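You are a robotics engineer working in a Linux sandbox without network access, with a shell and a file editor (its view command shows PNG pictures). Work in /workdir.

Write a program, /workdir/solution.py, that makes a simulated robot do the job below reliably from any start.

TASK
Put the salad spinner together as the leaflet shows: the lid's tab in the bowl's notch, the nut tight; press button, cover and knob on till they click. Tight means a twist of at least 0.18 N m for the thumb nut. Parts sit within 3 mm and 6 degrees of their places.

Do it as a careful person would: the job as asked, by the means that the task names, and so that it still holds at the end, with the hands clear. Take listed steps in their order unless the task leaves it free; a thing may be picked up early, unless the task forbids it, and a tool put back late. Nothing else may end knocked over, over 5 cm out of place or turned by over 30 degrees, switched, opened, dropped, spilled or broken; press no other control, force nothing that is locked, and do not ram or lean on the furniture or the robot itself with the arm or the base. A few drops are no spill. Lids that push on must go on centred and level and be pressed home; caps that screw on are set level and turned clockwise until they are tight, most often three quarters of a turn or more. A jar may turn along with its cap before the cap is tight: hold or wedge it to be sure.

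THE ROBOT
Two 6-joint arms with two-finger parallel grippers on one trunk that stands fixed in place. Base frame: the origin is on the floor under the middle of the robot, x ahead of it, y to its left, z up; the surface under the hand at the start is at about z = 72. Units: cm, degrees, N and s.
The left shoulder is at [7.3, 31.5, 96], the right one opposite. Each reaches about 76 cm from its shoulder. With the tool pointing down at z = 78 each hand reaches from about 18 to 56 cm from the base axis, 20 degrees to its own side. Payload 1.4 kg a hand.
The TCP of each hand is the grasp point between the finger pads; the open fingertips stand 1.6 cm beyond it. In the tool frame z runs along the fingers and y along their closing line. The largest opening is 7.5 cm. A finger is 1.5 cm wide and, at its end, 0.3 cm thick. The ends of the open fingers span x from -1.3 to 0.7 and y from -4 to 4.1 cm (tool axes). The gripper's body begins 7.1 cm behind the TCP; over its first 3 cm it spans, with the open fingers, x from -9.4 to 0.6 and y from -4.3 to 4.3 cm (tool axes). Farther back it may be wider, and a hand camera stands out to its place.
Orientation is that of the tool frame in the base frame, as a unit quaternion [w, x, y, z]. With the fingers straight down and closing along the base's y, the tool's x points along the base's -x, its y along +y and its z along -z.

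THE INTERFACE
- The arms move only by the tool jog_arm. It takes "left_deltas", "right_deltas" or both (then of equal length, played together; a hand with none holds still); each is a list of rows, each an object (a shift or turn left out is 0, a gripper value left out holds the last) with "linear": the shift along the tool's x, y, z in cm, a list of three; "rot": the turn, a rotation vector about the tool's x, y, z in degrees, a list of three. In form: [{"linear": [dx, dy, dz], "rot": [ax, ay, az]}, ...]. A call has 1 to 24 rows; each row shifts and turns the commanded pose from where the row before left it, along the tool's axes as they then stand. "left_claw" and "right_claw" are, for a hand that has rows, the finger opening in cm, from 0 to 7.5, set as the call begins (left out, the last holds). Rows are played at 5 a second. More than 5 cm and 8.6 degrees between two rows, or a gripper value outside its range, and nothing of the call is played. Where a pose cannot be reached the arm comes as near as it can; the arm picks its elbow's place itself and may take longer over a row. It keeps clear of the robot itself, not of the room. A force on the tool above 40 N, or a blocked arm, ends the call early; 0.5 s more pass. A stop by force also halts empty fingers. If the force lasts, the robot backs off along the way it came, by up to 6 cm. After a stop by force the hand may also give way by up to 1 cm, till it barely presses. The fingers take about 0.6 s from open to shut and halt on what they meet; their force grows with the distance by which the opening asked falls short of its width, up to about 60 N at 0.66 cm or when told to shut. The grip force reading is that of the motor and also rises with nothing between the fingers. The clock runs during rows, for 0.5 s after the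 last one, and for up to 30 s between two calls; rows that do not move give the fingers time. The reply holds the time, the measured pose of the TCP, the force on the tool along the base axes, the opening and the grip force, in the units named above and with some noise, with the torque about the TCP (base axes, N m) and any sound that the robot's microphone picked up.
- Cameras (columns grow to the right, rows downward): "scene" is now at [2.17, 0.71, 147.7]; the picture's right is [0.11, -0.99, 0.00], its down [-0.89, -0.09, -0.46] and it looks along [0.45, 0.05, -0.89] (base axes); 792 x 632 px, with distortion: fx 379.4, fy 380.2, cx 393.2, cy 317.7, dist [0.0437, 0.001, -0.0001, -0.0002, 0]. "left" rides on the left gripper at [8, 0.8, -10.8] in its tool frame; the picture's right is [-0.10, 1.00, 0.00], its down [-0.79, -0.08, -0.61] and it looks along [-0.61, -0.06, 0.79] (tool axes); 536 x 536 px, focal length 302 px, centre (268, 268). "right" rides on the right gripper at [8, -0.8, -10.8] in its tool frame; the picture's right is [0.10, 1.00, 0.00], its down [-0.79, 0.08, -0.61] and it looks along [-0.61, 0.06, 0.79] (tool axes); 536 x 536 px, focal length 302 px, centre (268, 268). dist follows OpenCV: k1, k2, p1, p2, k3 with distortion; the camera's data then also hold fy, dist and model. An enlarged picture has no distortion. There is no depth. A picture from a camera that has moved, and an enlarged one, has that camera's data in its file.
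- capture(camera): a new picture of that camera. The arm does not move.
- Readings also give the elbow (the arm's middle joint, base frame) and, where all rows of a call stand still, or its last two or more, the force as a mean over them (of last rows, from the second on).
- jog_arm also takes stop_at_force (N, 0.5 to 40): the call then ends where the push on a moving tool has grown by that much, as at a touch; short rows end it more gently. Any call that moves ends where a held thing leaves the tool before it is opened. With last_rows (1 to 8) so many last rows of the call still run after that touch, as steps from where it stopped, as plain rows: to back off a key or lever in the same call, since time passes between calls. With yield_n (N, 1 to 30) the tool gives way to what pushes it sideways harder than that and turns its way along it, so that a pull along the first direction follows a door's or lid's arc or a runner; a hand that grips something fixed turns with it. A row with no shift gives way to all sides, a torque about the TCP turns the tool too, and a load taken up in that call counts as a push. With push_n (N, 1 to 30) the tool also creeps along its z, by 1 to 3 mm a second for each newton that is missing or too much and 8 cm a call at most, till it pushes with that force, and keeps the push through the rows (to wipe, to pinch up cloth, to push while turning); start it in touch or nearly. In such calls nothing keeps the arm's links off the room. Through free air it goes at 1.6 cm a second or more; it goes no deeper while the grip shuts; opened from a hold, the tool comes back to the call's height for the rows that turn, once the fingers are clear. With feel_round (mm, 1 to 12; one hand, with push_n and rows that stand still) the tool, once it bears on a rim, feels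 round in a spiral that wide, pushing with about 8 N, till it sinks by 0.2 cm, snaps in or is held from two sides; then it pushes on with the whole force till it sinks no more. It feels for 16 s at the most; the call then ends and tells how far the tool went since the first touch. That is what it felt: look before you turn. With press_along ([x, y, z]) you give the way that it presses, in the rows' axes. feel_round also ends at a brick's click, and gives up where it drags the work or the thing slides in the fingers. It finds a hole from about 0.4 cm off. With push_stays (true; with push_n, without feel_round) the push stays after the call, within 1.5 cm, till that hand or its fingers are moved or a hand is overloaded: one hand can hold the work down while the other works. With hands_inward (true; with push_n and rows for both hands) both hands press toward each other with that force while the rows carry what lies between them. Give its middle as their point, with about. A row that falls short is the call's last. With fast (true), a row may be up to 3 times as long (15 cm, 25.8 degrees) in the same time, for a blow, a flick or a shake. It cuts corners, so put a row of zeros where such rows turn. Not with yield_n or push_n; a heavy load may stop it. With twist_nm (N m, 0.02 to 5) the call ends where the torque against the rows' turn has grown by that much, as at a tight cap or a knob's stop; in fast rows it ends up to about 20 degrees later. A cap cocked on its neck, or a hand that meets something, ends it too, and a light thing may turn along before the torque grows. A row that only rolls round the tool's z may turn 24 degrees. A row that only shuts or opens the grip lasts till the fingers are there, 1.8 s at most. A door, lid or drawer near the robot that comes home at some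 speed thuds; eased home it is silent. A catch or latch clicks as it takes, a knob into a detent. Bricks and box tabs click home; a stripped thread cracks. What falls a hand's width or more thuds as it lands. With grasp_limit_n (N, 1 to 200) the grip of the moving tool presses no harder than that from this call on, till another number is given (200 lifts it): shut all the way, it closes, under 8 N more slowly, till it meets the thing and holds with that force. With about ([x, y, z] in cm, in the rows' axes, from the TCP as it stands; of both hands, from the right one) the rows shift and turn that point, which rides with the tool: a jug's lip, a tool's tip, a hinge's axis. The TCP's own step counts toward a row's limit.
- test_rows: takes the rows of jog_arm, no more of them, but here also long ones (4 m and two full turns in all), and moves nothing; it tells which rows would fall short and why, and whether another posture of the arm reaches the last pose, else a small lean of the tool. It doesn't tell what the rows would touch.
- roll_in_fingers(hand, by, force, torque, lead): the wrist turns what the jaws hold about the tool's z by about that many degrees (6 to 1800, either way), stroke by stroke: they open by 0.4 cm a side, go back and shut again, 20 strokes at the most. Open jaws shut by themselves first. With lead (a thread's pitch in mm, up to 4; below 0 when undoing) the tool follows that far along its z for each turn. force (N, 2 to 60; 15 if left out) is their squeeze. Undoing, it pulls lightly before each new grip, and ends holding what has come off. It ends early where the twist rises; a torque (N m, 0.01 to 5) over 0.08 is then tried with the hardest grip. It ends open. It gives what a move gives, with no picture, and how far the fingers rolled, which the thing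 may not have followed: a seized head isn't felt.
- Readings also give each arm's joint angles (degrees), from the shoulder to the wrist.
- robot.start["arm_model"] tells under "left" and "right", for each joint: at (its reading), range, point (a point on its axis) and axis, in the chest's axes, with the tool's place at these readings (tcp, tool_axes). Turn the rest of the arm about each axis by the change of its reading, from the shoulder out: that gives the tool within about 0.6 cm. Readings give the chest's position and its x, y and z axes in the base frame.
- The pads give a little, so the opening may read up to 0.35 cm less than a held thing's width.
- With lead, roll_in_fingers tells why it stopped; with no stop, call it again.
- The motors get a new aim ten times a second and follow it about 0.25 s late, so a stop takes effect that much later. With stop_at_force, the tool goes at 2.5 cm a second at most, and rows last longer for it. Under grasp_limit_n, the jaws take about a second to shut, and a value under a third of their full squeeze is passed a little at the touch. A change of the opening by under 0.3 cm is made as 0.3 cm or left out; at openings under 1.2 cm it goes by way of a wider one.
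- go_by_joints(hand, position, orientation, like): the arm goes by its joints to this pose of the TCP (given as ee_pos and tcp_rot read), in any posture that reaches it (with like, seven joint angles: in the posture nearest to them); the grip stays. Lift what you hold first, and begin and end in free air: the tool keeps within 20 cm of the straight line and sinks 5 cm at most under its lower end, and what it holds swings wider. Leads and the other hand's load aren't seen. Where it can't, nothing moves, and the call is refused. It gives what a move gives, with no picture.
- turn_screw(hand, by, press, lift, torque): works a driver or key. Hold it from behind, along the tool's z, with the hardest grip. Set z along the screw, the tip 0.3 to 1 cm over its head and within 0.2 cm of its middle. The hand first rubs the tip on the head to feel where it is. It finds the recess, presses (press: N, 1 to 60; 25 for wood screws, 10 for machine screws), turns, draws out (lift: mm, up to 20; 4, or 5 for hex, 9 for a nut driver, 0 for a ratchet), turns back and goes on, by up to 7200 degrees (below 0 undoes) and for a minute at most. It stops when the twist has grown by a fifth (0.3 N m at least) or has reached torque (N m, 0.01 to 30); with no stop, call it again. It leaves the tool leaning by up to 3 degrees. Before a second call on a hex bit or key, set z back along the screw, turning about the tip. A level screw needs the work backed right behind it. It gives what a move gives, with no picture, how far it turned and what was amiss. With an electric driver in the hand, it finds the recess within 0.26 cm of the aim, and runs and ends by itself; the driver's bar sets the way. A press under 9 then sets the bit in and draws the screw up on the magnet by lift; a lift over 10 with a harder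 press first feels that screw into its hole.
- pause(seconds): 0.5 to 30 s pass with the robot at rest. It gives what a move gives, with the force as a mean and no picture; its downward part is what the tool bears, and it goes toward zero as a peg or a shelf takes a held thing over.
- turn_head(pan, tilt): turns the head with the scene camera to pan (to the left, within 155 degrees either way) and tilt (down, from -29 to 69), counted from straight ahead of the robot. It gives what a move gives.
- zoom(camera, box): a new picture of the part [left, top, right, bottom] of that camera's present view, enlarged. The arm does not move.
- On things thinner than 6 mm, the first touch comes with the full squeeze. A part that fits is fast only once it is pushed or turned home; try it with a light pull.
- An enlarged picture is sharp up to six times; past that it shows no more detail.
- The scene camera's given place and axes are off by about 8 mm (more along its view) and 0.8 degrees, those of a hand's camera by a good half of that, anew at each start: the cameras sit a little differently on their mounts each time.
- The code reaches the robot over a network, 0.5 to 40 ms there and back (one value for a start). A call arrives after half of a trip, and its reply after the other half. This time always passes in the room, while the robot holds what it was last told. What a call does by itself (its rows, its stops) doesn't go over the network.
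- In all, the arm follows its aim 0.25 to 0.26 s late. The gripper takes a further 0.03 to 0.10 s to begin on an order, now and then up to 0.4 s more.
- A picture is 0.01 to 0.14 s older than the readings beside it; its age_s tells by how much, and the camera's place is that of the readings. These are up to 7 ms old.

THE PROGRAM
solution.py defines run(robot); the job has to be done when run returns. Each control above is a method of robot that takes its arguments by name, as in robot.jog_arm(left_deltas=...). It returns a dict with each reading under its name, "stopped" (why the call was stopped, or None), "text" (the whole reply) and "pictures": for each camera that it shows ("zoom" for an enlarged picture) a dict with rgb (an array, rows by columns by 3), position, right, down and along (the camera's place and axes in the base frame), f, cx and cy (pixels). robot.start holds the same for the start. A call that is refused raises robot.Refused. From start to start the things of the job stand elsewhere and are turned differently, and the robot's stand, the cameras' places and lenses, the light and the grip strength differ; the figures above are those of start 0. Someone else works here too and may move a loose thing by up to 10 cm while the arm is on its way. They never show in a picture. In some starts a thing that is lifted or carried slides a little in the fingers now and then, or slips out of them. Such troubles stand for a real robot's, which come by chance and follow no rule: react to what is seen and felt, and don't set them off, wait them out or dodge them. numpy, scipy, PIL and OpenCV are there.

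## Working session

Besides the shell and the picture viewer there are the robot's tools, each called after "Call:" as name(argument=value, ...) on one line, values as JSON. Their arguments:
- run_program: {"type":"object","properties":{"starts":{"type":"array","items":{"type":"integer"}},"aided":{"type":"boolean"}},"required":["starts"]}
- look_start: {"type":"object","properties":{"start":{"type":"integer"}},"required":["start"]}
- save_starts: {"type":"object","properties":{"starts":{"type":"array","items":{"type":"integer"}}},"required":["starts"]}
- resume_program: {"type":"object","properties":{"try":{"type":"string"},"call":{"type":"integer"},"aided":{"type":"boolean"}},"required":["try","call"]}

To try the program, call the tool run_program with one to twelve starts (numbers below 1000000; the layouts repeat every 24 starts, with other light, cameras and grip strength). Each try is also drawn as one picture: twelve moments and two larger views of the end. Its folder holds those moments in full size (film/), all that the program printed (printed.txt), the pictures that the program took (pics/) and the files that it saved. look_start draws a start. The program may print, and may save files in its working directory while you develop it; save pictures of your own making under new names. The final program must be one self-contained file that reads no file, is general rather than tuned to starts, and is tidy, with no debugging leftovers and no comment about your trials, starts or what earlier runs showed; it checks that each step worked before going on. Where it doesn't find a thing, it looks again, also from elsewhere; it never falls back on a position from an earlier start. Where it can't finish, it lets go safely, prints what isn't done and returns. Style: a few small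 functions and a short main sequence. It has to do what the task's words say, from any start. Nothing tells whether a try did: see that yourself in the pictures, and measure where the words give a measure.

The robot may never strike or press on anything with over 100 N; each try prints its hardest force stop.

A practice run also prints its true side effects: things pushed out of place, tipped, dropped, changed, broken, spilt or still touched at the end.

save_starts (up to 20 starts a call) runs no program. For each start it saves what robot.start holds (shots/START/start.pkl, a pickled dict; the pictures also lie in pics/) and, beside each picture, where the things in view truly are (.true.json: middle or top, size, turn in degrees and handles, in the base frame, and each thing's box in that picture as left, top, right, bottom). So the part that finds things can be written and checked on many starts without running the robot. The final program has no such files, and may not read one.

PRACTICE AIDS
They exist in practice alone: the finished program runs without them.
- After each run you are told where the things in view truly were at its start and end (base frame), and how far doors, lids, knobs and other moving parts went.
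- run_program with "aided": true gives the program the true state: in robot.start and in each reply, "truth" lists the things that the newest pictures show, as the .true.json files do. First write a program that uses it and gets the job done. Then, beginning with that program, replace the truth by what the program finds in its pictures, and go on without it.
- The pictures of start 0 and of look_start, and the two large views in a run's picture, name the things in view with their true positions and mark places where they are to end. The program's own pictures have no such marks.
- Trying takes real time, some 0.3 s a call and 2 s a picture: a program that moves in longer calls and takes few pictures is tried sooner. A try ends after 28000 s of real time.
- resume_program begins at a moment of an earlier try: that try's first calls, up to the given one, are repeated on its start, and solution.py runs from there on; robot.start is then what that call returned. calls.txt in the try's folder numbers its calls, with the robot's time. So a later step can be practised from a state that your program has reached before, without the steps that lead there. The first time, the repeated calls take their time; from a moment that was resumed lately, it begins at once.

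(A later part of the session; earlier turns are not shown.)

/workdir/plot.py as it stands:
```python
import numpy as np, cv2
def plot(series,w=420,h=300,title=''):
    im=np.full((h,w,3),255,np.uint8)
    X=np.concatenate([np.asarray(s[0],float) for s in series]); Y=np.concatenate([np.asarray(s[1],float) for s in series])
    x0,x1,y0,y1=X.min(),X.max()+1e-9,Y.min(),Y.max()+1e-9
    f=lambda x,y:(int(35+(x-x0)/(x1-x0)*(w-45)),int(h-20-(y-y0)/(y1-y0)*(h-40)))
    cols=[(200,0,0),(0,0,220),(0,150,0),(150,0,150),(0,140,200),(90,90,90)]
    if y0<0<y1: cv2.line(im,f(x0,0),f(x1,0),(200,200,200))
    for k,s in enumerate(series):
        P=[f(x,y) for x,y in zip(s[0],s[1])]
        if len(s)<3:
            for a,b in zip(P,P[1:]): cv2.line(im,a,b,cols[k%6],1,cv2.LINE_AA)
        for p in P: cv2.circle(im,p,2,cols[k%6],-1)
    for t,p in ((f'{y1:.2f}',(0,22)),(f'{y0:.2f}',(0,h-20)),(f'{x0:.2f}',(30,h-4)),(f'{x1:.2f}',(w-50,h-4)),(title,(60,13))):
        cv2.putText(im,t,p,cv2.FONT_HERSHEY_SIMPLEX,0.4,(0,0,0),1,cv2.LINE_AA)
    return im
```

```bash
cd /workdir && cat src/kin.py src/vis.py
```

```text
import numpy as np
from scipy.spatial.transform import Rotation
import cv2

UP = np.array([0.0, 0.0, 1.0])
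SIDE = {'left': 1.0, 'right': -1.0}
LOW = np.array([-140.0, -85.0, -72.0, -175.0, -85.0, -115.0])
HIGH = np.array([140.0, 115.0, 82.0, -5.0, 85.0, 115.0])
FLIP = np.diag([-1.0, 1.0, -1.0])


def unit(v):
    v = np.asarray(v, float)
    return v / np.maximum(np.linalg.norm(v, axis=-1, keepdims=True), 1e-12)


def rot(degrees):
    """Rotation matrix of a rotation vector in degrees."""
    return cv2.Rodrigues(np.radians(np.asarray(degrees, float)))[0]


def rotvec(R):
    return np.degrees(Rotation.from_matrix(R[:3, :3]).as_rotvec())


def pose(p=(0, 0, 0), R=None):
    T = np.eye(4)
    T[:3, 3] = p
    if R is not None:
        T[:3, :3] = R
    return T


def turn(x=0.0, y=0.0, z=0.0):
    return pose(R=rot([x, y, z]))


def inv(T):
    return pose(-T[:3, :3].T @ T[:3, 3], T[:3, :3].T)


def apply(T, points):
    return np.asarray(points, float) @ T[:3, :3].T + T[:3, 3]


def wrap(angle, period=360.0):
    return (angle + period / 2) % period - period / 2


def forward(side, q):
    """Tool pose for the joint angles (yaw, shoulder, elbow, pitch, swing, roll)."""
    T = pose([6, 30 * SIDE[side], 96]) @ turn(z=q[0]) @ pose([2, 0, 0]) @ turn(y=q[1])
    T = T @ pose([0, 0, 26.4]) @ turn(y=q[2]) @ pose([24.5, 0, 6]) @ turn(y=q[3])
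    return T @ pose([0, 0, -7.4]) @ turn(x=q[4]) @ turn(z=q[5]) @ pose([-4.4, 0, -16.63], FLIP)


def inverse(side, T):
    """Joint angles for a tool pose; beyond reach the elbow comes out past its limit."""
    R = T[:3, :3] @ FLIP
    w = T[:3, 3] + R @ [4.4, 0, 16.63] - [6, 30 * SIDE[side], 96]
    yaw = np.arctan2(w[1], w[0])
    M = rot([0, 0, -np.degrees(yaw)]) @ R
    pitch = np.arctan2(M[0, 2], M[2, 2])
    swing, roll = np.arcsin(np.clip(-M[1, 2], -1, 1)), np.arctan2(M[1, 0], M[1, 1])
    r, h = np.hypot(w[0], w[1]) - 2 + 7.4 * np.sin(pitch), w[2] + 7.4 * np.cos(pitch)
    fore = np.hypot(24.5, 6)
    bend = np.arccos(np.clip((r * r + h * h - 26.4 ** 2 - fore ** 2) / (2 * 26.4 * fore), -1, 1))
    shoulder = np.arctan2(r, h) - np.arctan2(fore * np.sin(bend), 26.4 + fore * np.cos(bend))
    elbow = bend - np.arctan2(24.5, 6)
    return np.degrees([yaw, shoulder, elbow, pitch - shoulder - elbow, swing, roll])


def hand_pose(p, heading, lean):
    """Tool pose whose fingers lean from straight down toward the heading."""
    return pose(p, rot([0, 0, heading]) @ rot([0, -lean, 0]) @ FLIP)


# ---------------------------------------------------------------- shapes and edge fitting

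class Shape:
    """Solids given as lofts (rings x points x 3, bottom up, anticlockwise), with their edges."""

    def __init__(self, *lofts):
        self.lofts = lofts
        ends, normals, triangles = [], [], []
        for loft in lofts:
            a = np.concatenate([loft[:1] * 0 + loft[0].mean(0), loft, loft[-1:] * 0 + loft[-1].mean(0)])
            b = np.roll(a, -1, axis=1)
            n = unit(np.cross(b[1:] - a[:-1], a[1:] - b[:-1]))
            ends += [np.stack([a[1:-1], b[1:-1]], 2), np.stack([a[1:-2], a[2:-1]], 2)]
            normals += [np.stack([n[:-1], n[1:]], 2), np.stack([np.roll(n, 1, axis=1), n], 2)[1:-1]]
            triangles += [np.stack([a[1:-1], b[1:-1], b[2:]], 2), np.stack([a[:-2], b[1:-1], a[1:-1]], 2)]
        self.ends = np.concatenate([e.reshape(-1, 2, 3) for e in ends])
        self.normals = np.concatenate([n.reshape(-1, 2, 3) for n in normals])
        self.triangles = np.concatenate([t.reshape(-1, 3, 3) for t in triangles])
        self.sharp = (self.normals[:, 0] * self.normals[:, 1]).sum(1) < 0.82
        self.points = np.concatenate([loft.reshape(-1, 3) for loft in lofts])
        self.middle = (self.points.min(0) + self.points.max(0)) / 2
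        self.radius = np.linalg.norm(self.points - self.middle, axis=1).max()


def loft(*rings, at=(0, 0)):
    """Rings are pairs of a flat outline and its height."""
    return np.array([np.c_[np.add(outline, at), np.full(len(outline), z)] for outline, z in rings])


def circle(radius, n=40):
    a = np.arange(n) * 2 * np.pi / n
    return np.reshape(radius, (-1, 1)) * np.c_[np.cos(a), np.sin(a)]


def lathe(*profile, at=(0, 0), n=40):
    return loft(*[(circle(r, n), z) for r, z in profile], at=at)


def prism(outline, bottom, top, at=(0, 0)):
    return loft((outline, bottom), (outline, top), at=at)


def oblong(length, width, corner=0.0):
    signs = np.array([[1, 1], [-1, 1], [-1, -1], [1, -1]])
    centres = signs * [length / 2 - corner, width / 2 - corner]
    if not corner:
        return centres
    arcs = circle(corner, 24)
    return np.concatenate([c + np.roll(arcs, -6 * k, axis=0)[:7] for k, c in enumerate(centres)])


def cog(teeth, flank, phase=0.0):
    """Outline of a gear; the flank lists (radius, half width) from root to tip."""
    half = [(r, np.arcsin(w / r)) for r, w in flank]
    tooth = np.array([(r, -a) for r, a in half] + half[::-1])
    a = (np.arange(teeth)[:, None] * 2 * np.pi / teeth + tooth[:, 1] + np.radians(phase)).ravel()
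    return np.tile(tooth[:, 0], teeth)[:, None] * np.c_[np.cos(a), np.sin(a)]


class View:
    """A picture without distortion, and the pose of its camera."""

    def __init__(self, picture, camera=None):
        self.rgb = np.ascontiguousarray(picture['rgb'])
        self.f, self.centre = picture['f'], np.array([picture['cx'], picture['cy']]) - 0.5
        self.size = np.array(self.rgb.shape[1::-1])
        self.camera = camera_pose(picture) if camera is None else camera
        self.eye = self.camera[:3, 3]
        self.smooth = cv2.GaussianBlur(self.rgb.astype(np.float32), (0, 0), 0.8)

    def project(self, points):
        p = (points - self.eye) @ self.camera[:3, :3]
        depth = np.maximum(p[..., 2], 0.5)
        return p[..., :2] / depth[..., None] * self.f + self.centre, depth

    def ray(self, pixel):
        return unit(self.camera[:3, :3] @ np.r_[(pixel - self.centre) / self.f, 1])

    def at_height(self, pixel, z):
        ray = self.ray(pixel)
        return self.eye + ray * (z - self.eye[2]) / min(ray[2], -0.02)

    def sample(self, pixels):
        xy = pixels.astype(np.float32)
        return cv2.remap(self.smooth, xy[..., 0], xy[..., 1], cv2.INTER_LINEAR, borderMode=cv2.BORDER_REPLICATE)


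def camera_pose(picture):
    axes = np.array([picture['right'], picture['down'], picture['along']], float).T
    return pose(picture['position'], Rotation.from_matrix(axes).as_matrix())


def cross2(a, b):
    return a[..., 0] * b[..., 1] - a[..., 1] * b[..., 0]


def hidden(view, points, triangles):
    """Which points lie behind any of the triangles."""
    uv, depth = view.project(points)
    corners, depths = view.project(triangles)
    area = cross2(corners[:, 1] - corners[:, 0], corners[:, 2] - corners[:, 0])
    corners, depths, area = corners[area < -1e-6], depths[area < -1e-6], area[area < -1e-6]
    low, high = corners.min(1), corners.max(1)
    u, v = uv[:, :1], uv[:, 1:]
    i, j = np.nonzero((u >= low[:, 0]) & (u <= high[:, 0]) & (v >= low[:, 1]) & (v <= high[:, 1]))
    d = corners[j] - uv[i, None]
    share = cross2(d[:, [1, 2, 0]], d[:, [2, 0, 1]]) / area[j, None]
    covered = (share >= 0).all(1) & ((share / depths[j]).sum(1) * (depth[i] - 0.02) > 1)
    return np.bincount(i[covered], minlength=len(points)) > 0


def outline(view, shape, T, blockers=(), count=700):
    """Points of the shape's creases and contours that the view shows, and their directions."""
    eye = apply(inv(T), view.eye)
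    facing = (shape.normals * (eye - shape.ends[:, :1])).sum(2) > 0
    edges = np.nonzero((facing[:, 0] != facing[:, 1]) | (shape.sharp & facing.any(1)))[0]
    uv = view.project(apply(T, shape.ends[edges]))[0]
    near = ((uv.max(1) > 0) & (uv.min(1) < view.size)).all(1)
    length = np.minimum(np.linalg.norm(uv[:, 1] - uv[:, 0], axis=1), 400) * near + 1e-9
    total = np.cumsum(length)
    steps = np.arange(0.5, count) * total[-1] / count
    k = np.searchsorted(total, steps)
    edges, share = edges[k], (total[k] - steps) / length[k]
    along = shape.ends[edges, 1] - shape.ends[edges, 0]
    points = shape.ends[edges, 0] + along * share[:, None]
    lifted = apply(T, points + 0.012 * unit(shape.normals[edges].sum(1)))
    uv = view.project(lifted)[0]
    seen = ((uv > 3) & (uv < view.size - 4)).all(1)
    for body, place in [*blockers, (shape, T)]:
        seen[seen] = ~hidden(view, lifted[seen], apply(place, body.triangles))
    return points[seen], unit(along[seen])


def edge_offsets(view, points, along, reach):
    """For each point: the edge's normal in the picture, the way to the likeliest edge, its clarity."""
    uv = view.project(points)[0]
    tangent = unit(view.project(points + 0.01 * along)[0] - uv)
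    normal = tangent[:, ::-1] * [1, -1]
    step = max(0.7, reach / 10)
    way = np.arange(-int(2.5 * reach / step) - 3, int(2.5 * reach / step) + 4) * step
    line = uv[:, None] + way[:, None] * normal[:, None]
    sides = [view.sample(line + k * (1.5 + step) * tangent[:, None]) for k in (-1, 0, 1)]
    colour = sum(sides) / 3
    rise = np.linalg.norm(colour[:, 2:] - colour[:, :-2], axis=2) / (2 * step) ** 0.6
    slant = np.linalg.norm(sides[2] - sides[0], axis=2)[:, 2:-2] / (2 * step) ** 0.6
    before, peak, after = rise[:, :-2], rise[:, 1:-1], rise[:, 2:]
    contrast = np.maximum(peak - 0.4 * slant, 0) / (1.2 + 0.012 * colour[:, 2:-2].mean(2))
    clarity = contrast ** 2 / (contrast ** 2 + 1) * ((peak > before) & (peak >= after))
    way = way[2:-2] + 0.5 * step * (after - before) / np.maximum(2 * peak - before - after, 1e-6)
    best = np.argmax(clarity * np.exp(-0.5 * (way / reach) ** 2), axis=1)
    rows = np.arange(len(uv))
    return normal, np.where(clarity[rows, best] > 0, way[rows, best], 0), clarity[rows, best]


def pixel_slopes(view, points, normal, pivot):
    """How far the points move along their normals for a shift, and a turn about the pivot."""
    p = (points - view.eye) @ view.camera[:3, :3]
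    g = np.c_[normal, -(normal * p[:, :2]).sum(1) / p[:, 2]] * (view.f / p[:, 2:]) @ view.camera[:3, :3].T
    return np.c_[g, np.cross(points - pivot, g) * np.radians(1)]


def nudged(T, step, pivot):
    return pose(pivot + step[:3], rot(step[3:])) @ pose(-pivot) @ T


def fit(view, shape, T, blockers=(), reach=(12, 6, 3, 1.5), doubt=(1.0, 10.0), count=700):
    """Draw the pose onto the picture's edges. Gives the pose and the share of edges that match.

    The doubt (cm, degrees) tells how far the first pose may be off."""
    stiffness = np.repeat(1 / np.square(doubt), 3)
    gone, score = np.zeros(6), 0.0
    for span in reach:
        local, along = outline(view, shape, T, blockers, count)
        if len(local) < 12:
            return T, 0.0
        for _ in range(3):
            points, pivot = apply(T, local), apply(T, shape.middle)
            normal, way, clarity = edge_offsets(view, points, along @ T[:3, :3].T, span)
            slopes, step = pixel_slopes(view, points, normal, pivot), np.zeros(6)
            for scale in (span, 0.6 * span, 0.35 * span):
                weight = clarity / (1 + ((way - slopes @ step) / scale) ** 2) ** 2 / (2 * span) ** 2
                step = np.linalg.solve(slopes.T @ (slopes * weight[:, None]) + np.diag(stiffness),
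                                       slopes.T @ (weight * way) - stiffness * gone)
            T, gone = nudged(T, step, pivot), gone + step
        score = np.mean(clarity * np.exp(-0.5 * ((way - slopes @ step) / (0.6 * span)) ** 2))
    return T, float(score)


def edge_maps(view, shrink, liking=None):
    """Clarity of edges in a shrunken picture, one spread map for each of eight directions."""
    small = cv2.resize(view.smooth, None, fx=1 / shrink, fy=1 / shrink, interpolation=cv2.INTER_AREA)
    gx, gy = cv2.Sobel(small, -1, 1, 0) / 4, cv2.Sobel(small, -1, 0, 1) / 4
    xx, yy, xy = (gx * gx).sum(2), (gy * gy).sum(2), (gx * gy).sum(2)
    clarity = (xx + yy) / (xx + yy + (3 + 0.08 * small.mean(2)) ** 2)
    if liking is not None:
        clarity *= cv2.dilate(cv2.resize(liking.astype(np.float32), small.shape[1::-1]), np.ones((3, 3)))
    angle = np.arctan2(2 * xy, xx - yy)
    maps = [clarity * np.maximum(np.cos(angle - k * np.pi / 4), 0) ** 2 for k in range(8)]
    return np.array([cv2.GaussianBlur(cv2.dilate(m.astype(np.float32), np.ones((3, 3))), (0, 0), 1.0) for m in maps])


def search(view, shape, guesses, slack, liking=None, blockers=(), keep=5, doubt=(1.5, 15.0)):
    """Slide each guess up to slack (cm) across the picture, and fit the best. Gives (score, pose), best first."""
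    depth = view.project(apply(guesses[0], shape.middle))[1]
    shrink = max(1.5, shape.radius * view.f / depth / 30)
    span = int(slack * view.f / depth / shrink) + 1
    maps = np.pad(edge_maps(view, shrink, liking), ((0, 0), (span, span + 2), (span, span + 2)))
    windows = np.lib.stride_tricks.sliding_window_view(maps, (2 * span + 1, 2 * span + 1), axis=(1, 2))
    found = []
    for T in guesses:
        local, along = outline(view, shape, T, blockers, 160)
        if len(local) < 10:
            continue
        points = apply(T, local)
        uv = view.project(points)[0]
        way = view.project(points + 0.01 * along @ T[:3, :3].T)[0] - uv
        direction = np.round(np.arctan2(way[:, 0], -way[:, 1]) * 8 / np.pi).astype(int) % 8
        u, v = (uv / shrink).astype(int).T
        scores = windows[direction, v, u].mean(0)
        down, right = np.array(np.unravel_index(scores.argmax(), scores.shape)) - span
        found.append((scores.max(), pose(view.camera[:3, :2] @ [right, down] * shrink * depth / view.f) @ T))
    found.sort(key=lambda item: -item[0])
    reach = np.geomspace(2.5 * shrink, 1.8, 4)
    fits = [fit(view, shape, T, blockers, reach, doubt, 350)[::-1] for _, T in found[:keep]]
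    return sorted(fits, key=lambda item: -item[0])
```

```bash
cd /workdir && cat src/models.py src/arm.py src/params.py dev.py mont.py
```

```text
# ---------------------------------------------------------------- the parts, in cm

def fingers(opening, margin=0.0):
    """Both fingers in the tool frame, up to where the hand camera sees them."""
    one = np.array([[[-4.5, 0.18, -3.0], [0.82, 0.18, -3.5], [0.82, 1.43, -3.5], [-4.5, 1.06, -3.0]],
                    [[-1.59, 0.0, 0.3], [0.79, 0.0, -1.45], [0.79, 0.61, -1.45], [-1.59, 0.35, 0.3]],
                    [[-0.48, 0.0, 1.43], [0.57, 0.0, 1.44], [0.57, 0.27, 1.44], [-0.48, 0.27, 1.43]]])
    one = one + [0, opening / 2, 0] + margin * np.array([[-1, -1, 1], [1, -1, 1], [1, 1, 1], [-1, 1, 1]])
    if margin:
        one = np.concatenate([one[:1] + [[-4, 0, -4], [0, 0, -3.5], [0, 1.6, -3.5], [-4, 1.6, -4]], one])
    shape = Shape(one, one[:, ::-1] * [1, -1, 1])
    root = (shape.ends[:, :, 2] < -2.9).all(1)
    shape.normals[root], shape.sharp[root] = 0, False
    return shape


def crank_outline():
    arc = circle(0.7, 24)
    half = np.concatenate([[5.9, 0.27] + arc[:7], [[1.4, 1.4]], [-0.7, 0.7] + arc[6:13]])
    return np.concatenate([half, half[::-1] * [1, -1]])


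AXLE, BOSS, PIN = (3.456, 0), (-6.0, 0), (5.5, 0)
LID = Shape(lathe((9.7, -0.4), (9.7, 0), n=72), lathe((1.22, -0.2), (1.22, 0)),
            lathe((0.9, 0), (0.9, 0.85), at=AXLE), lathe((0.38, 0.85), (0.38, 5.38), (0.29, 5.48), at=AXLE, n=24),
            lathe((1.5, 0), (1.5, 1.4), at=BOSS), lathe((1.2, 1.2), (1.2, 1.4), at=BOSS),
            *[prism(oblong(2.36, 0.2), 0, 0.32, at=(x, y)) for x in (-0.4, 4.23) for y in (-3.11, 3.11)],
            prism(oblong(2.0, 1.15), -0.8, 0, at=(0, -9.5)))


# ---------------------------------------------------------------- moving the arms

def twist(A, B, point=(0, 0, 0)):
    """Shift of a tool point and turn, in base axes, that take pose A to pose B."""
    return np.r_[apply(B, point) - apply(A, point), rotvec(B[:3, :3] @ A[:3, :3].T)]


def jacobian(side, q, point):
    T = forward(side, q)
    return np.array([twist(T, forward(side, q + 0.1 * e), point) * 10 for e in np.eye(6)]).T


class Arm:
    """One arm. Friction leaves each joint behind its aim, so the aims lead by the lag last seen."""
    JERK = np.array([0.25, 0.12, 0.3, 0.12, 0.08, 0.15])
    SUBSETS = [np.array([(k >> j) & 1 for j in range(6)], bool) for k in range(1, 64)]

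    def __init__(self, robot, side):
        self.robot, self.side = robot, side
        self.rising = np.array([0.5, 0.7, 0.6, 1.1, 0.7, 0.7])
        self.falling = -self.rising
        k = SIDE[side]
        axes = [[-0.0975 * k, 0.9952, 0], [-0.7871, -0.0772 * k, -0.612], [-0.609, -0.0596 * k, 0.7909]]
        self.mount = camera_pose(dict(zip(('right', 'down', 'along'), axes), position=[7.98, 0.785 * k, -10.8]))
        self.lens = self.mount
        self.read(robot.start)
        self.aim = self.pose

    def read(self, reply):
        self.reply = reply
        w, x, y, z = reply[self.side + '_tcp_rot']
        self.pose = pose(reply[self.side + '_ee_pos'], Rotation.from_quat([x, y, z, w]).as_matrix())
        self.q = inverse(self.side, self.pose)
        self.opening = reply[self.side + '_grip_width']
        return reply

    def jump(self, T):
        x, y, z, w = Rotation.from_matrix(T[:3, :3]).as_quat()
        self.read(self.robot.go_by_joints(hand=self.side, position=T[:3, 3].tolist(), orientation=[w, x, y, z]))
        self.aim = T

    def play(self, aims, claw=None, **options):
        """Send joint aims as rows; gives why the arm was stopped, if it was."""
        rows = []
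        for q in aims:
            T = forward(self.side, q)
            step = inv(self.aim) @ T
            n = int(max(np.linalg.norm(step[:3, 3]) / 4.5, np.linalg.norm(rotvec(step)) / 8)) + 1
            for _ in range(n):
                rows.append({'linear': (rot(-rotvec(step) * _ / n) @ step[:3, 3] / n).tolist(), 'rot': (rotvec(step) / n).tolist()})
            self.aim = T
        if claw is not None:
            options[self.side + '_claw'] = float(np.clip(claw, 0, 7.5))
        for first in range(0, len(rows), 24):
            reply = self.read(self.robot.jog_arm(**{self.side + '_deltas': rows[first:first + 24]}, **options))
            if reply['stopped']:
                self.aim = self.pose
                return reply['stopped']
        return None

    def lead(self, motion):
        """The lag to expect in joints that move by this much; a joint at rest is aimed at mid-play."""
        return (self.rising + self.falling) / 2 + np.clip(motion / 0.03, -1, 1) * (self.rising - self.falling) / 2

    def step(self, motion):
        """Move the joints by a little, and learn their lag from how far they went."""
        before, aim = self.q, self.q + motion + self.lead(motion)
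        self.play([aim, aim])
        short = np.clip(before + motion - self.q, -0.5, 0.5)
        stuck = np.abs(self.q - before) < 0.08
        change = np.where(stuck, short + 0.08 * np.sign(motion), 0.5 * short)
        self.rising += change * (motion > 0)
        self.falling += change * (motion < 0)

    def settle(self, target, tolerance, point=(0, 0, 0), tries=8):
        """Bring a tool point within the tolerance (base axes) of the target, by the steadiest joints."""
        tolerance = np.asarray(tolerance, float)
        for n in range(tries):
            error = twist(self.pose, target, point) / tolerance
            if np.abs(error).max() < 1:
                break
            J = jacobian(self.side, self.q, point) / tolerance[:, None]
            options = []
            for use in self.SUBSETS:
                motion = np.zeros(6)
                motion[use] = np.linalg.solve(J[:, use].T @ J[:, use] + 0.02 * np.eye(use.sum()), J[:, use].T @ error)
                options.append((np.sum((J @ motion - error) ** 2) + np.sum((J * self.JERK * use) ** 2), motion))
            motion = min(options, key=lambda option: option[0])[1]
            motion = np.clip(self.q + motion, LOW - 2, HIGH + 2) - self.q
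            q0 = self.q
            self.step(motion)
            LOG.append(dict(q0=q0, motion=motion, q=self.q, aim=inverse(self.side, self.aim), err=twist(self.pose, target, point)))
        return n

    def go(self, *targets, pace=3.0, **options):
        """Through the poses in turn, by joint steps of about the pace in cm."""
        q, aims = self.q, []
        for T in targets:
            goal = np.clip(inverse(self.side, T), LOW, HIGH)
            way = twist(forward(self.side, q), forward(self.side, goal))
            n = int(max(np.linalg.norm(way[:3]), np.linalg.norm(way[3:]) / 2.2) / pace) + 2
            shares = (1 - np.cos(np.arange(1, n + 1) * np.pi / n)) / 4 + np.arange(1, n + 1) / n / 2
            aims += [q + (goal - q) * share + self.lead(goal - q) for share in shares]
            q = goal
        return self.play(aims + aims[-1:], **options)

    def grip(self, opening, rows=5, **options):
        return self.play([self.q + self.lead(np.zeros(6))] * rows, claw=opening, **options)

    def look(self, points=None, margin=0.0):
        """A view from the hand camera: all of it, or enlarged on the points."""
        if points is None:
            picture = self.robot.capture(camera=self.side)['pictures'][self.side]
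        else:
            box = box_around(apply(inv(self.pose @ self.lens), points), margin, 302, (268, 268), (536, 536))
            picture = self.robot.zoom(camera=self.side, box=box)['pictures']['zoom']
        return View(picture, self.pose @ self.lens)


def box_around(points, margin, f, centre, size):
    """The picture box that holds these points (camera frame) with a margin in cm."""
    depth = np.maximum(points[:, 2:], 3)
    uv, pad = points[:, :2] / depth * f + centre, margin * f / depth
    low, high = np.clip((uv - pad).min(0), 0, size), np.clip((uv + pad).max(0), 0, size)
    half = np.array(size) * np.clip(((high - low) / size).max(), 1 / 6, 1) / 2
    middle = np.clip((low + high) / 2, half, size - half)
    return [int(round(v)) for v in np.r_[middle - half, middle + half]]
# parametric models for shape calibration (development only): name -> (params, fixed, builder)
class NS_:
    def __init__(s,d): s.__dict__.update(d)
def teeth(n,p): return cog(n,[(p.r0,p.w0),(p.r1,p.w1),(p.r2,p.w2)])
def crank_outline(p):
    a=circle(1,24)
    half=np.concatenate([[p.x1-p.c1,p.w1-p.c1]+p.c1*a[:7]+np.c_[np.zeros(7),np.zeros(7)],[[p.xm,p.w0]],[p.x0+p.c0,p.w0-p.c0]+p.c0*a[6:13]])
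    return np.concatenate([half,half[::-1]*[1,-1]])
M={}
M['bearing bush']=(dict(R=1.6,r=0.83,H=1.4,rs=1.15,hs=0.4),['R','H'],lambda p:Shape(lathe((p.rs,0),(p.rs,p.hs)),lathe((p.R,p.hs),(p.R,p.H)),lathe((p.r,p.H-0.2),(p.r,p.H))))
M['small gear']=(dict(r0=0.86,r1=1.12,r2=1.3,w0=0.15,w1=0.12,w2=0.045,h=0.9,H=1.7,R=0.85,s=0.87),['H','r1'],lambda p:Shape(prism(teeth(12,p),0,p.h),lathe((p.R,p.h),(p.R,p.H)),prism(oblong(p.s,p.s),p.H-0.2,p.H)))
M['large gear']=(dict(r0=2.03,r1=2.25,r2=2.45,w0=0.15,w1=0.12,w2=0.045,h=0.8,H=3.5,R=0.9,s=1.25,h2=2.7,r=0.4),['H','r1'],lambda p:Shape(prism(teeth(24,p),0,p.h),lathe((p.R,p.h),(p.R,p.h2)),prism(oblong(p.s,p.s),p.h2,p.H),lathe((p.r,p.H-0.2),(p.r,p.H))))
M['crank arm']=(dict(x0=-1.4,x1=6.6,w0=1.4,w1=0.95,c0=0.7,c1=0.7,xm=1.3,h=0.9,s=1.4,xp=5.6,rp=0.4,H=2.6,ch=0.15),['x1'],lambda p:Shape(prism(crank_outline(p),0,p.h),prism(oblong(p.s,p.s),p.h-0.2,p.h),lathe((p.rp,p.h),(p.rp,p.H-p.ch),(p.rp-p.ch,p.H),at=(p.xp,0),n=24)))
M['brake button']=(dict(R=1.4,r=1.0,h=1.3,h2=2.2,H=2.5,ch=0.12,rt=0.7,h3=2.43),['R','rt','H'],lambda p:Shape(lathe((p.r-p.ch,0),(p.r,p.ch),(p.r,p.h)),lathe((p.R,p.h),(p.R,p.h2),(p.rt,p.h3),(0.01,p.H))))
M['gear cover']=(dict(L=8.7,W=5.8,c=1.0,H=3.2,ch=0.25,cz=0.25,xh=1.5,r=1.05),['L'],lambda p:Shape(loft((oblong(p.L,p.W,p.c),0),(oblong(p.L,p.W,p.c),p.H-p.cz),(oblong(p.L-2*p.ch,p.W-2*p.ch,p.c-p.ch),p.H)),lathe((p.r,p.H-0.2),(p.r,p.H),at=(p.xh,0))))
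M['thumb nut']=(dict(R=1.25,H=1.5,ch=0.15,cz=0.2,R0=1.28),['H'],lambda p:Shape(lathe((p.R0,0),(p.R,p.H-p.cz),(p.R-p.ch,p.H))))
M['crank knob']=(dict(r=1.08,h1=1.8,R=1.25,h2=2.6,r3=1.05,h3=3.1,r4=0.5,H=3.3,rh=0.52),['H'],lambda p:Shape(lathe((p.r,0),(p.r,p.h1),(p.R,p.h2),(p.r3,p.h3),(p.r4,p.H)),lathe((p.rh,0),(p.rh,0.2))))
M['drive plate']=(dict(R=8.45,t=0.3,r=0.75,h=2.6,s=0.8,H=4.0,a=1.2,b=7.7,w=0.16,hr=0.15,ch=0.15),['R'],lambda p:Shape(lathe((p.R,-p.t),(p.R,0),n=72),lathe((p.r,0),(p.r,p.h-p.ch),(p.r-p.ch,p.h)),prism(oblong(p.s,p.s),p.h,p.H),*[prism((oblong(p.b-p.a,p.w)+[(p.a+p.b)/2,0])@rot([0,0,45*k])[:2,:2],0,p.hr) for k in range(8)]))
M['spinner lid']=(dict(R=9.7,t=0.3,rh=1.2,xa=3.3,rb=0.9,hb=1.0,ra=0.35,H=5.7,ch=0.12,xb=-6.0,Rb=1.5,Rbi=1.15,Hb=1.5,x1=-0.8,x2=4.0,yr=3.1,lr=2.3,wr=0.25,hr=0.3,tw=2.0,t0=9.0,t1=10.1,tz0=-0.8,tz1=0.1),['R'],
  lambda p:Shape(lathe((p.R,-p.t),(p.R,0),n=72),lathe((p.rh,-0.2),(p.rh,0)),lathe((p.rb,0),(p.rb,p.hb),at=(p.xa,0)),lathe((p.ra,p.hb),(p.ra,p.H-p.ch),(p.ra-p.ch,p.H),at=(p.xa,0),n=24),
  lathe((p.Rb,0),(p.Rb,p.Hb),at=(p.xb,0)),lathe((p.Rbi,p.Hb-0.2),(p.Rbi,p.Hb),at=(p.xb,0)),*[prism(oblong(p.lr,p.wr),0,p.hr,at=(x,y)) for x in(p.x1,p.x2) for y in(-p.yr,p.yr)],prism(oblong(p.tw,p.t1-p.t0),p.tz0,p.tz1,at=(0,-(p.t0+p.t1)/2))))
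M['spinner basket']=(dict(R=8.45,H=7.4,Ri=8.0,hr=0.6,r0=7.0,R2=8.2),['R'],lambda p:Shape(lathe((p.r0,0),(p.R2,p.H-p.hr),(p.R,p.H-p.hr),(p.R,p.H),(p.Ri,p.H),(p.r0-0.4,0.3),n=72)))
M['spinner bowl']=(dict(R=9.4,H=9.8,Ri=9.0,rf=8.2,hf=0.6,rp=1.3,zp=1.2),['R'],lambda p:Shape(lathe((p.rf,0),(p.rf,p.hf),n=72),lathe((p.Ri,p.H-0.01),(p.R,p.H-0.01),(p.R,p.H),(p.Ri,p.H),n=72)))
ORIGIN={'crank arm':(-2.6,0,-1.3),'spinner lid':(0,0.2,-2.45),'drive plate':(0,0,-1.55)}
def build(n,d=None): return M[n][2](NS_(d or M[n][0]))
import pickle,sys,glob,json,time,os
_src=lambda *n:exec(compile(''.join(open(f'/workdir/src/{k}.py').read() for k in n),'src','exec'),globals())
_src('kin','vis')
from mont import mont
from plot import plot
np.set_printoptions(precision=2,suppress=True,linewidth=200)
def draw(view,items,blockers=(),k=1.0,txt=None,flip=False,gain=1.0):
    im=cv2.resize(np.clip(view.rgb[:,:,::-1]*float(gain),0,255).astype(np.uint8),None,fx=k,fy=k,interpolation=cv2.INTER_CUBIC if k>1 else cv2.INTER_AREA)
    for n,(sh,T) in enumerate(items):
        P,_=outline(view,sh,T,[x for m,x in enumerate(items) if m!=n]+list(blockers),900)
        for u in (view.project(apply(T,P))[0]+0.5)*k-0.5: cv2.circle(im,(int(u[0]*16),int(u[1]*16)),10,[(255,0,0),(255,0,255),(255,255,0),(0,0,255)][n%4],-1,cv2.LINE_AA,4)
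    if flip: im=im[::-1,::-1].copy()
    if txt: cv2.putText(im,txt,(3,14),0,0.45,(0,0,0),3); cv2.putText(im,txt,(3,14),0,0.45,(255,255,255),1)
    return im
import sys, cv2, numpy as np
def mont(files, out, cols=2, w=None):
    ims=[cv2.imread(f) if isinstance(f,str) else f for f in files]
    if w: ims=[cv2.resize(i,(w,int(i.shape[0]*w/i.shape[1])),interpolation=cv2.INTER_AREA) for i in ims]
    H=max(i.shape[0] for i in ims); W=max(i.shape[1] for i in ims)
    rows=(len(ims)+cols-1)//cols
    M=np.zeros((rows*H,cols*W,3),np.uint8)
    for k,i in enumerate(ims):
        M[k//cols*H:k//cols*H+i.shape[0],k%cols*W:k%cols*W+i.shape[1]]=i
    cv2.imwrite(out,M)
if __name__=='__main__':
    mont(sys.argv[4:],sys.argv[1],int(sys.argv[2]),int(sys.argv[3]) or None)
```

```bash
cd /workdir && ls start0/pics shots/0 shots/0/pics; cat src/exp4.py src/exp2.py; cat shots/0/pics/000_scene.true.json | head -c 3000
```

```text
shots/0:
pics
start.pkl

shots/0/pics:
000_left.json
000_left.png
000_left.true.json
000_right.json
000_right.png
000_right.true.json
000_scene.json
000_scene.png
000_scene.true.json

start0/pics:
000_left.json
000_left.png
000_right.json
000_right.png
000_scene.json
000_scene.png
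import pickle
LOG=[]
def run(robot):
    np.set_printoptions(precision=2,suppress=True,linewidth=200)
    arms={s:Arm(robot,s) for s in SIDE}
    for s,a in arms.items(): a.jump(forward(s,[50*SIDE[s],0,0,-10,0,0]))
    r=robot.capture(camera='scene'); t={t['name']:t for t in r['truth']}['spinner lid']
    true=pose(t['centre'])@turn(z=t['yaw'])@pose([0,0.2,-2.25])
    a=arms['left']; rng=np.random.default_rng(0); out=[]
    for k in range(10):
        G=hand_pose(true[:3,3]+[rng.uniform(-2,2),rng.uniform(-2,2),9],rng.uniform(-35,15),rng.uniform(25,38)); rel=inv(true)@G
        a.go(pose([-8,5,5])@G,G); print('go',twist(a.pose,G),'lag',inverse('left',a.aim)-a.q)
        v=a.look(); s,L=search(v,LID,[pose(unit(true[:3,3]-v.eye)*d)@true for d in(-1.5,0,1.5)],3,blockers=[(fingers(7.5,0.6),a.pose)])[0]
        print('  bias',twist(a.pose,true@inv(L)@a.pose),'s %.2f'%s)
        for it in range(5):
            n=a.settle(L@rel,[0.02,0.02,0.12,1.5,1.5,1.5],(0,0,2)) if it else a.settle(L@rel,[0.15,0.15,0.2,0.7,0.7,0.7],(0,0,2))
            e0=twist(a.pose,L@rel,(0,0,2))
            v=a.look(apply(L,LID.points)); L,s=fit(v,LID,L,[(fingers(7.5,0.6),a.pose)],reach=(8,4,2,1.5)); e=twist(a.pose,L@rel,(0,0,2))
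            print('  ',it,n,'read',e0[:3]*10,'seen',e[:3]*10,e[3:],'%.2f'%s)
        for j in range(2):
            P=inv(L)@a.pose; q0=a.q; a.step(np.array([0,0.4,0,0,0,0])); pred=apply(inv(L)@forward('left',q0+[0,a.q[1]-q0[1],0,0,0,0]),(0,0,2))
            v=a.look(apply(L,LID.points)); L,s=fit(v,LID,L,[(fingers(7.5,0.6),a.pose)],reach=(8,4,2,1.5))
            print('   shoulder',a.q-q0,'off arc mm',(apply(inv(L)@a.pose,(0,0,2))-pred)*10)
        print('  ',a.rising,a.falling)
    pickle.dump(LOG,open('log.pkl','wb'))
def camT(side):
    k=SIDE[side]; return pose([7.98,0.785*k,-10.8],np.array([[-0.0975*k,0.9952,0],[-0.7871,-0.0772*k,-0.612],[-0.609,-0.0596*k,0.7909]]).T)
def run(robot):
    arms={s:A(robot,s) for s in SIDE}; log=[]
    for s,a in arms.items(): a.gbj(forward(s,[50*SIDE[s],0,0,-10,0,0]))
    r=robot.capture(camera='scene'); truth={t['name']:t for t in r['truth']}
    truth.setdefault('spinner bowl',{'centre':[55,3,76.9],'size':[18.8,18.8,9.8]})
    for name,t in truth.items():
        if 'board' in name or 'leaflet' in name: continue
        c=np.array(t['centre']); side='left' if c[1]>0 else 'right'; a=arms[side]; size=np.linalg.norm(t['size'])
        rad=np.degrees(np.arctan2(c[1]-30*SIDE[side],c[0]-6))
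        for lean,dh in ((-15,0),(10,-45),(10,45),(42,-15),(42,20)):
            for d in np.arange(16 if size<15 else 26,45,1.0):
                T=hand_pose([0,0,0],rad+dh,lean); C=T@camT(side)
                off=0.25 if size<15 else 0.42
                T[:3,3]=c-apply(C,unit([0,-off,1])*d); q=inverse(side,T)
                if T[2,3]>85.5 and (q>LOW).all() and (q<HIGH).all(): break
            else: continue
            try: a.gbj(T)
            except robot.Refused as e: print(name,e); continue
            a.rows([T]*2)
            C=a.T()@camT(side); P=apply(inv(C),c); u=P[:2]/P[2]*302+268; h=max(45,size*0.5/P[2]*302+22) if size<15 else size*0.43/P[2]*302+10
            box=np.clip([u[0]-h,u[1]-h,u[0]+h,u[1]+h],0,536)
            z=robot.zoom(camera=side,box=[int(b) for b in box])['pictures']['zoom']
            log.append(dict(name=name,truth=t,side=side,T=a.T(),pic=z))
        a.gbj(forward(side,[50*SIDE[side],0,0,-10,0,0]))
    pickle.dump(log,open('log.pkl','wb'))
    a=arms['left']; c=np.array(truth['spinner bowl']['centre']); p=c+[0,9.2,4.6]
    a.gbj(hand_pose(p+[0,0,7],0,25)); a.rows([a.cmd]*3,claw=4); a.line(hand_pose(p,0,25),step=1); robot.capture(camera='left')
    a.rows([a.cmd]*6,claw=0); print(a.last['text']); robot.capture(camera='left')
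    a.line(hand_pose(p+[-8,0,0.3],0,25),step=0.5); print(a.last['text']); robot.capture(camera='left'); robot.capture(camera='scene')
    a.rows([a.cmd]*6,claw=4); a.line(hand_pose(p+[-8,0,10],0,25)); a.gbj(forward('left',[50,0,0,-10,0,0]))
{"time_s": 0.0, "things": [{"name": "spinner basket", "centre": [58.3, -13.9, 76.5], "size": [16.9, 16.9, 7.4], "yaw": -86.0, "tilt": 0, "foot_top_z": [72.8, 80.2], "box": [439, 203, 519, 279]}, {"name": "drive plate", "centre": [57.7, -37.8, 75.2], "size": [16.9, 16.9, 4.9], "yaw": 83.0, "tilt": 0, "foot_top_z": [72.8, 77.7], "box": [540, 232, 618, 296]}, {"name": "spinner lid", "centre": [56.4, 30.5, 76.0], "size": [19.4, 19.8, 6.5], "yaw": -94.0, "tilt": 0, "foot_top_z": [72.8, 79.3], "box": [239, 208, 325, 280]}, {"name": "bearing bush", "centre": [38.3, 24.2, 73.5], "size": [3.2, 3.2, 1.4], "yaw": 130.0, "tilt": 0, "foot_top_z": [72.8, 74.2], "box": [284, 305, 300, 320]}, {"name": "small gear", "centre": [44.7, 45.8, 73.6], "size": [2.6, 2.6, 1.7], "yaw": -143.0, "tilt": 0, "foot_top_z": [72.8, 74.5], "box": [193, 272, 208, 285]}, {"name": "large gear", "centre": [38.6, 40.0, 74.6], "size": [4.9, 4.9, 3.5], "yaw": -15.0, "tilt": 0, "foot_top_z": [72.8, 76.3], "box": [206, 295, 232, 317]}, {"name": "crank arm", "centre": [37.7, -18.6, 73.8], "size": [8.0, 2.8, 2.6], "yaw": -67.0, "tilt": 13, "foot_top_z": [71.9, 75.6], "box": [475, 326, 514, 346]}, {"name": "brake button", "centre": [31.4, 53.1, 73.2], "size": [2.8, 2.8, 2.5], "yaw": 22.0, "tilt": 73, "foot_top_z": [71.0, 75.5], "box": [134, 322, 153, 338]}, {"name": "gear cover", "centre": [39.3, 8.0, 73.6], "size": [8.7, 5.8, 3.2], "yaw": -77.0, "tilt": 0, "foot_top_z": [72.0, 75.2], "box": [348, 299, 391, 333]}, {"name": "thumb nut", "centre": [41.0, -39.6, 73.5], "size": [2.6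, 2.6, 1.5], "yaw": -150.0, "tilt": 0, "foot_top_z": [72.8, 74.3], "box": [589, 322, 605, 337]}, {"name": "crank knob", "centre": [57.4, 45.3, 74.0], "size": [2.5, 2.5, 3.3], "yaw": 139.0, "tilt": 85, "foot_top_z": [72.2, 75.7], "box": [210, 224, 228, 238]}, {"name": "right drying board", "centre": [54.4, -24.1, 72.4], "size": [38.6, 29.6, 0.8], "yaw": -86.0, "tilt": 0, "foot_top_z": [72.0, 72.8], "box": [431, 217, 620, 335]}, {"name": "left drying board", "centre": [52.4, 35.8, 72.4], "size": [30.6, 29.6, 0.8], "yaw": -94.0, "tilt": 0, "foot_top_z": [72.0, 72.8], "box": [164, 197, 337, 325]}]}
```

View /workdir/start0/pics/000_scene.png

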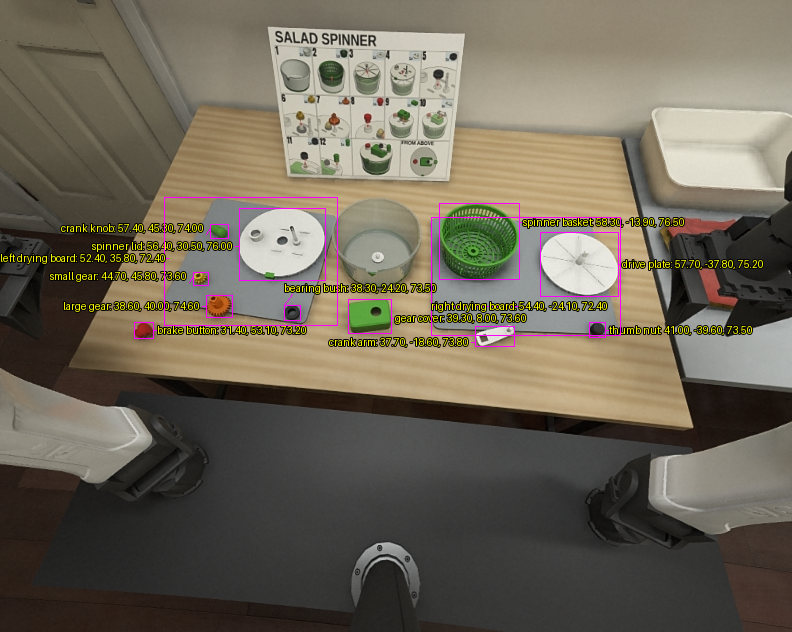

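```bash
cd /workdir && cat calib.py; python -c "
import pickle
d=pickle.load(open('v/calib.pkl','rb')); print(type(d)); 
for k,v in d.items(): print(k, type(v), len(v)); 
"; python -c "
import pickle
s=pickle.load(open('/workdir/shots/0/start.pkl','rb')); print(s.keys()); print(s['pictures'].keys(), s['pictures']['scene'].keys()); print(s['text'][:1500])"
```

```text
from dev import *
import dev
exec(open('src/params.py').read())
def bundle(name,obs,d,fixed,spans=(8,5,3,2,1.5,1.5)):
    keys=[k for k in d if k not in fixed]; d0=dict(d)
    for span in spans:
        sh=build(name,d); dsh=[]
        for k in keys:
            e=dict(d); e[k]+=1e-3; dsh.append((build(name,e).ends-sh.ends)/1e-3)
        dsh=np.array(dsh); n=len(keys); H=np.zeros((n+6*len(obs),)*2); rows=[]
        for i,o in enumerate(obs):
            o['T'],o['s']=fit(o['view'],sh,o['T'],o.get('bl',()),reach=(span,),doubt=(1,5))
            v,T=o['view'],o['T']; P,al=outline(v,sh,T,o.get('bl',()),1500)
            if len(P)<20: continue
            a=sh.ends[:,0]; b=sh.ends[:,1]-a; bb=(b*b).sum(1)+1e-12
            t=np.clip((P@b.T-(a*b).sum(1))/bb,0,1); dist=(P*P).sum(1)[:,None]-2*P@a.T+(a*a).sum(1)-2*t*(P@b.T-(a*b).sum(1))+t*t*bb
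            e=dist.argmin(1); t=t[np.arange(len(P)),e][None,:,None]
            dP=(dsh[:,e,0]*(1-t)+dsh[:,e,1]*t)@T[:3,:3].T
            W=apply(T,P); nr,way,cl=edge_offsets(v,W,al@T[:3,:3].T,span); S=pixel_slopes(v,W,nr,apply(T,sh.middle))
            J=np.zeros((len(P),len(H))); J[:,:n]=(dP*S[None,:,:3]).sum(2).T; J[:,n+6*i:n+6*i+6]=S; rows.append((J,way,cl))
        J,way,cl=[np.concatenate(x) for x in zip(*rows)]; x=np.zeros(len(H)); pr=np.r_[np.full(n,1/0.1**2),np.tile([1,1,1,.05,.05,.05],len(obs))]
        for sc in (span,span*.6,span*.5):
            w=cl/(1+((way-J@x)/sc)**2)**2/span**2; H=J.T@(J*w[:,None])+np.diag(pr); x=np.linalg.solve(H,J.T@(w*way))
        for k,dx in zip(keys,x): d[k]+=dx
        for i,o in enumerate(obs): o['T']=nudged(o['T'],x[n+6*i:n+6*i+6],apply(o['T'],sh.middle))
    sd=np.sqrt(np.diag(np.linalg.inv(H)))[:n]
    print(name,' '.join(f'{k}={d[k]:.3f}'+(f'({s:.2f})' if s>0.02 else '') for k,s in zip(keys,sd)),'| fixed',{k:d[k] for k in fixed},'scores',np.array([o['s'] for o in obs]))
    return d
if __name__=='__main__':
    L=pickle.load(open('runs/006_start1/log.pkl','rb'))+pickle.load(open('runs/006_start19/log.pkl','rb'))
    ims=[]; out={}
    for name in sys.argv[1:] or M:
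        d,fixed,_=M[name]; d=dict(d); sh=build(name); obs=[]; t0=time.time()
        for i,l in enumerate(L):
            if l['name']!=name or i in(23,58,62,75,76): continue
            t=l['truth']; v=View(l['pic']); o=pose(ORIGIN.get(name,(0,0,-t['size'][2]/2)))
            G=[pose(t['centre'])@turn(z=t.get('yaw',-90))@o] if not t.get('tilt') else [pose(t['centre'])@turn(z=a)@turn(y=t['tilt'])@turn(z=t['yaw']-a)@o for a in range(0,360,20)]
            G=[pose((np.array(t['centre'])-v.eye)*s)@g for g in G for s in (-0.05,0,0.05)]
            s,T=search(v,sh,G,3.0 if sh.radius<6 else 4)[0]; obs.append(dict(view=v,T=T,i=i))
        d=bundle(name,obs,d,fixed); out[name]=(d,[(o['i'],o['T']) for o in obs])
        ims+=[draw(o['view'],[(build(name,d),o['T'])],k=0.5,flip=True,txt=f"{o['i']} {o['s']:.2f}") for o in obs]
    pickle.dump(out,open('v/calib.pkl','wb')); mont(ims[:42],'v/a.png',7); 
    if len(ims)>42: mont(ims[42:],'v/b.png',7)
<class 'dict'>
bearing bush <class 'tuple'> 2
small gear <class 'tuple'> 2
large gear <class 'tuple'> 2
crank arm <class 'tuple'> 2
brake button <class 'tuple'> 2
gear cover <class 'tuple'> 2
thumb nut <class 'tuple'> 2
crank knob <class 'tuple'> 2
drive plate <class 'tuple'> 2
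spinner lid <class 'tuple'> 2
spinner basket <class 'tuple'> 2
spinner bowl <class 'tuple'> 2
dict_keys(['stopped', 'text', 't', 'left_ee_pos', 'left_tcp_rot', 'left_ft_force', 'left_moment', 'left_grip_width', 'left_grip_force', 'left_joint angles', 'left_elbow', 'right_ee_pos', 'right_tcp_rot', 'right_ft_force', 'right_moment', 'right_grip_width', 'right_grip_force', 'right_joint angles', 'right_elbow', 'chest position', 'chest axes', 'head pan, tilt', 'pictures', 'arm_model'])
dict_keys(['scene', 'right', 'left']) dict_keys(['position', 'right', 'down', 'along', 'f', 'cx', 'cy', 'fy', 'dist', 'model', 'age_s', 'rgb'])
t: 0.0
left_ee_pos: [20.45, 51.02, 98.75]
left_tcp_rot: [-0.001, -0.005, 1.0, -0.002]
left_ft_force: [-0.4, -0.9, -0.7]
left_moment: [0.02, 0.01, -0.01]
left_grip_width: 7.5
left_grip_force: 0.0
left_joint angles: [-48.2, 2.4, 0.0, 100.5, 77.3, 90.0, -47.6]
left_elbow: [8.09, 32.31, 122.42]
right_ee_pos: [29.9, -39.84, 98.47]
right_tcp_rot: [-0.011, 0.005, 1.0, -0.002]
right_ft_force: [-0.3, -0.5, 0.7]
right_moment: [-0.04, -0.02, 0.0]
right_grip_width: 7.5
right_grip_force: 0.1
right_joint angles: [-18.9, 7.0, 0.0, 96.3, 77.8, 90.7, -18.2]
right_elbow: [11.0, -31.71, 122.19]
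chest position: [0.01, -0.01, 96.0]
chest axes: [[1.0, 0.0, 0.0], [0.0, 1.0, 0.0], [0.0, 0.0, 1.0]]
head pan, tilt: [6.0, 62.9]
```

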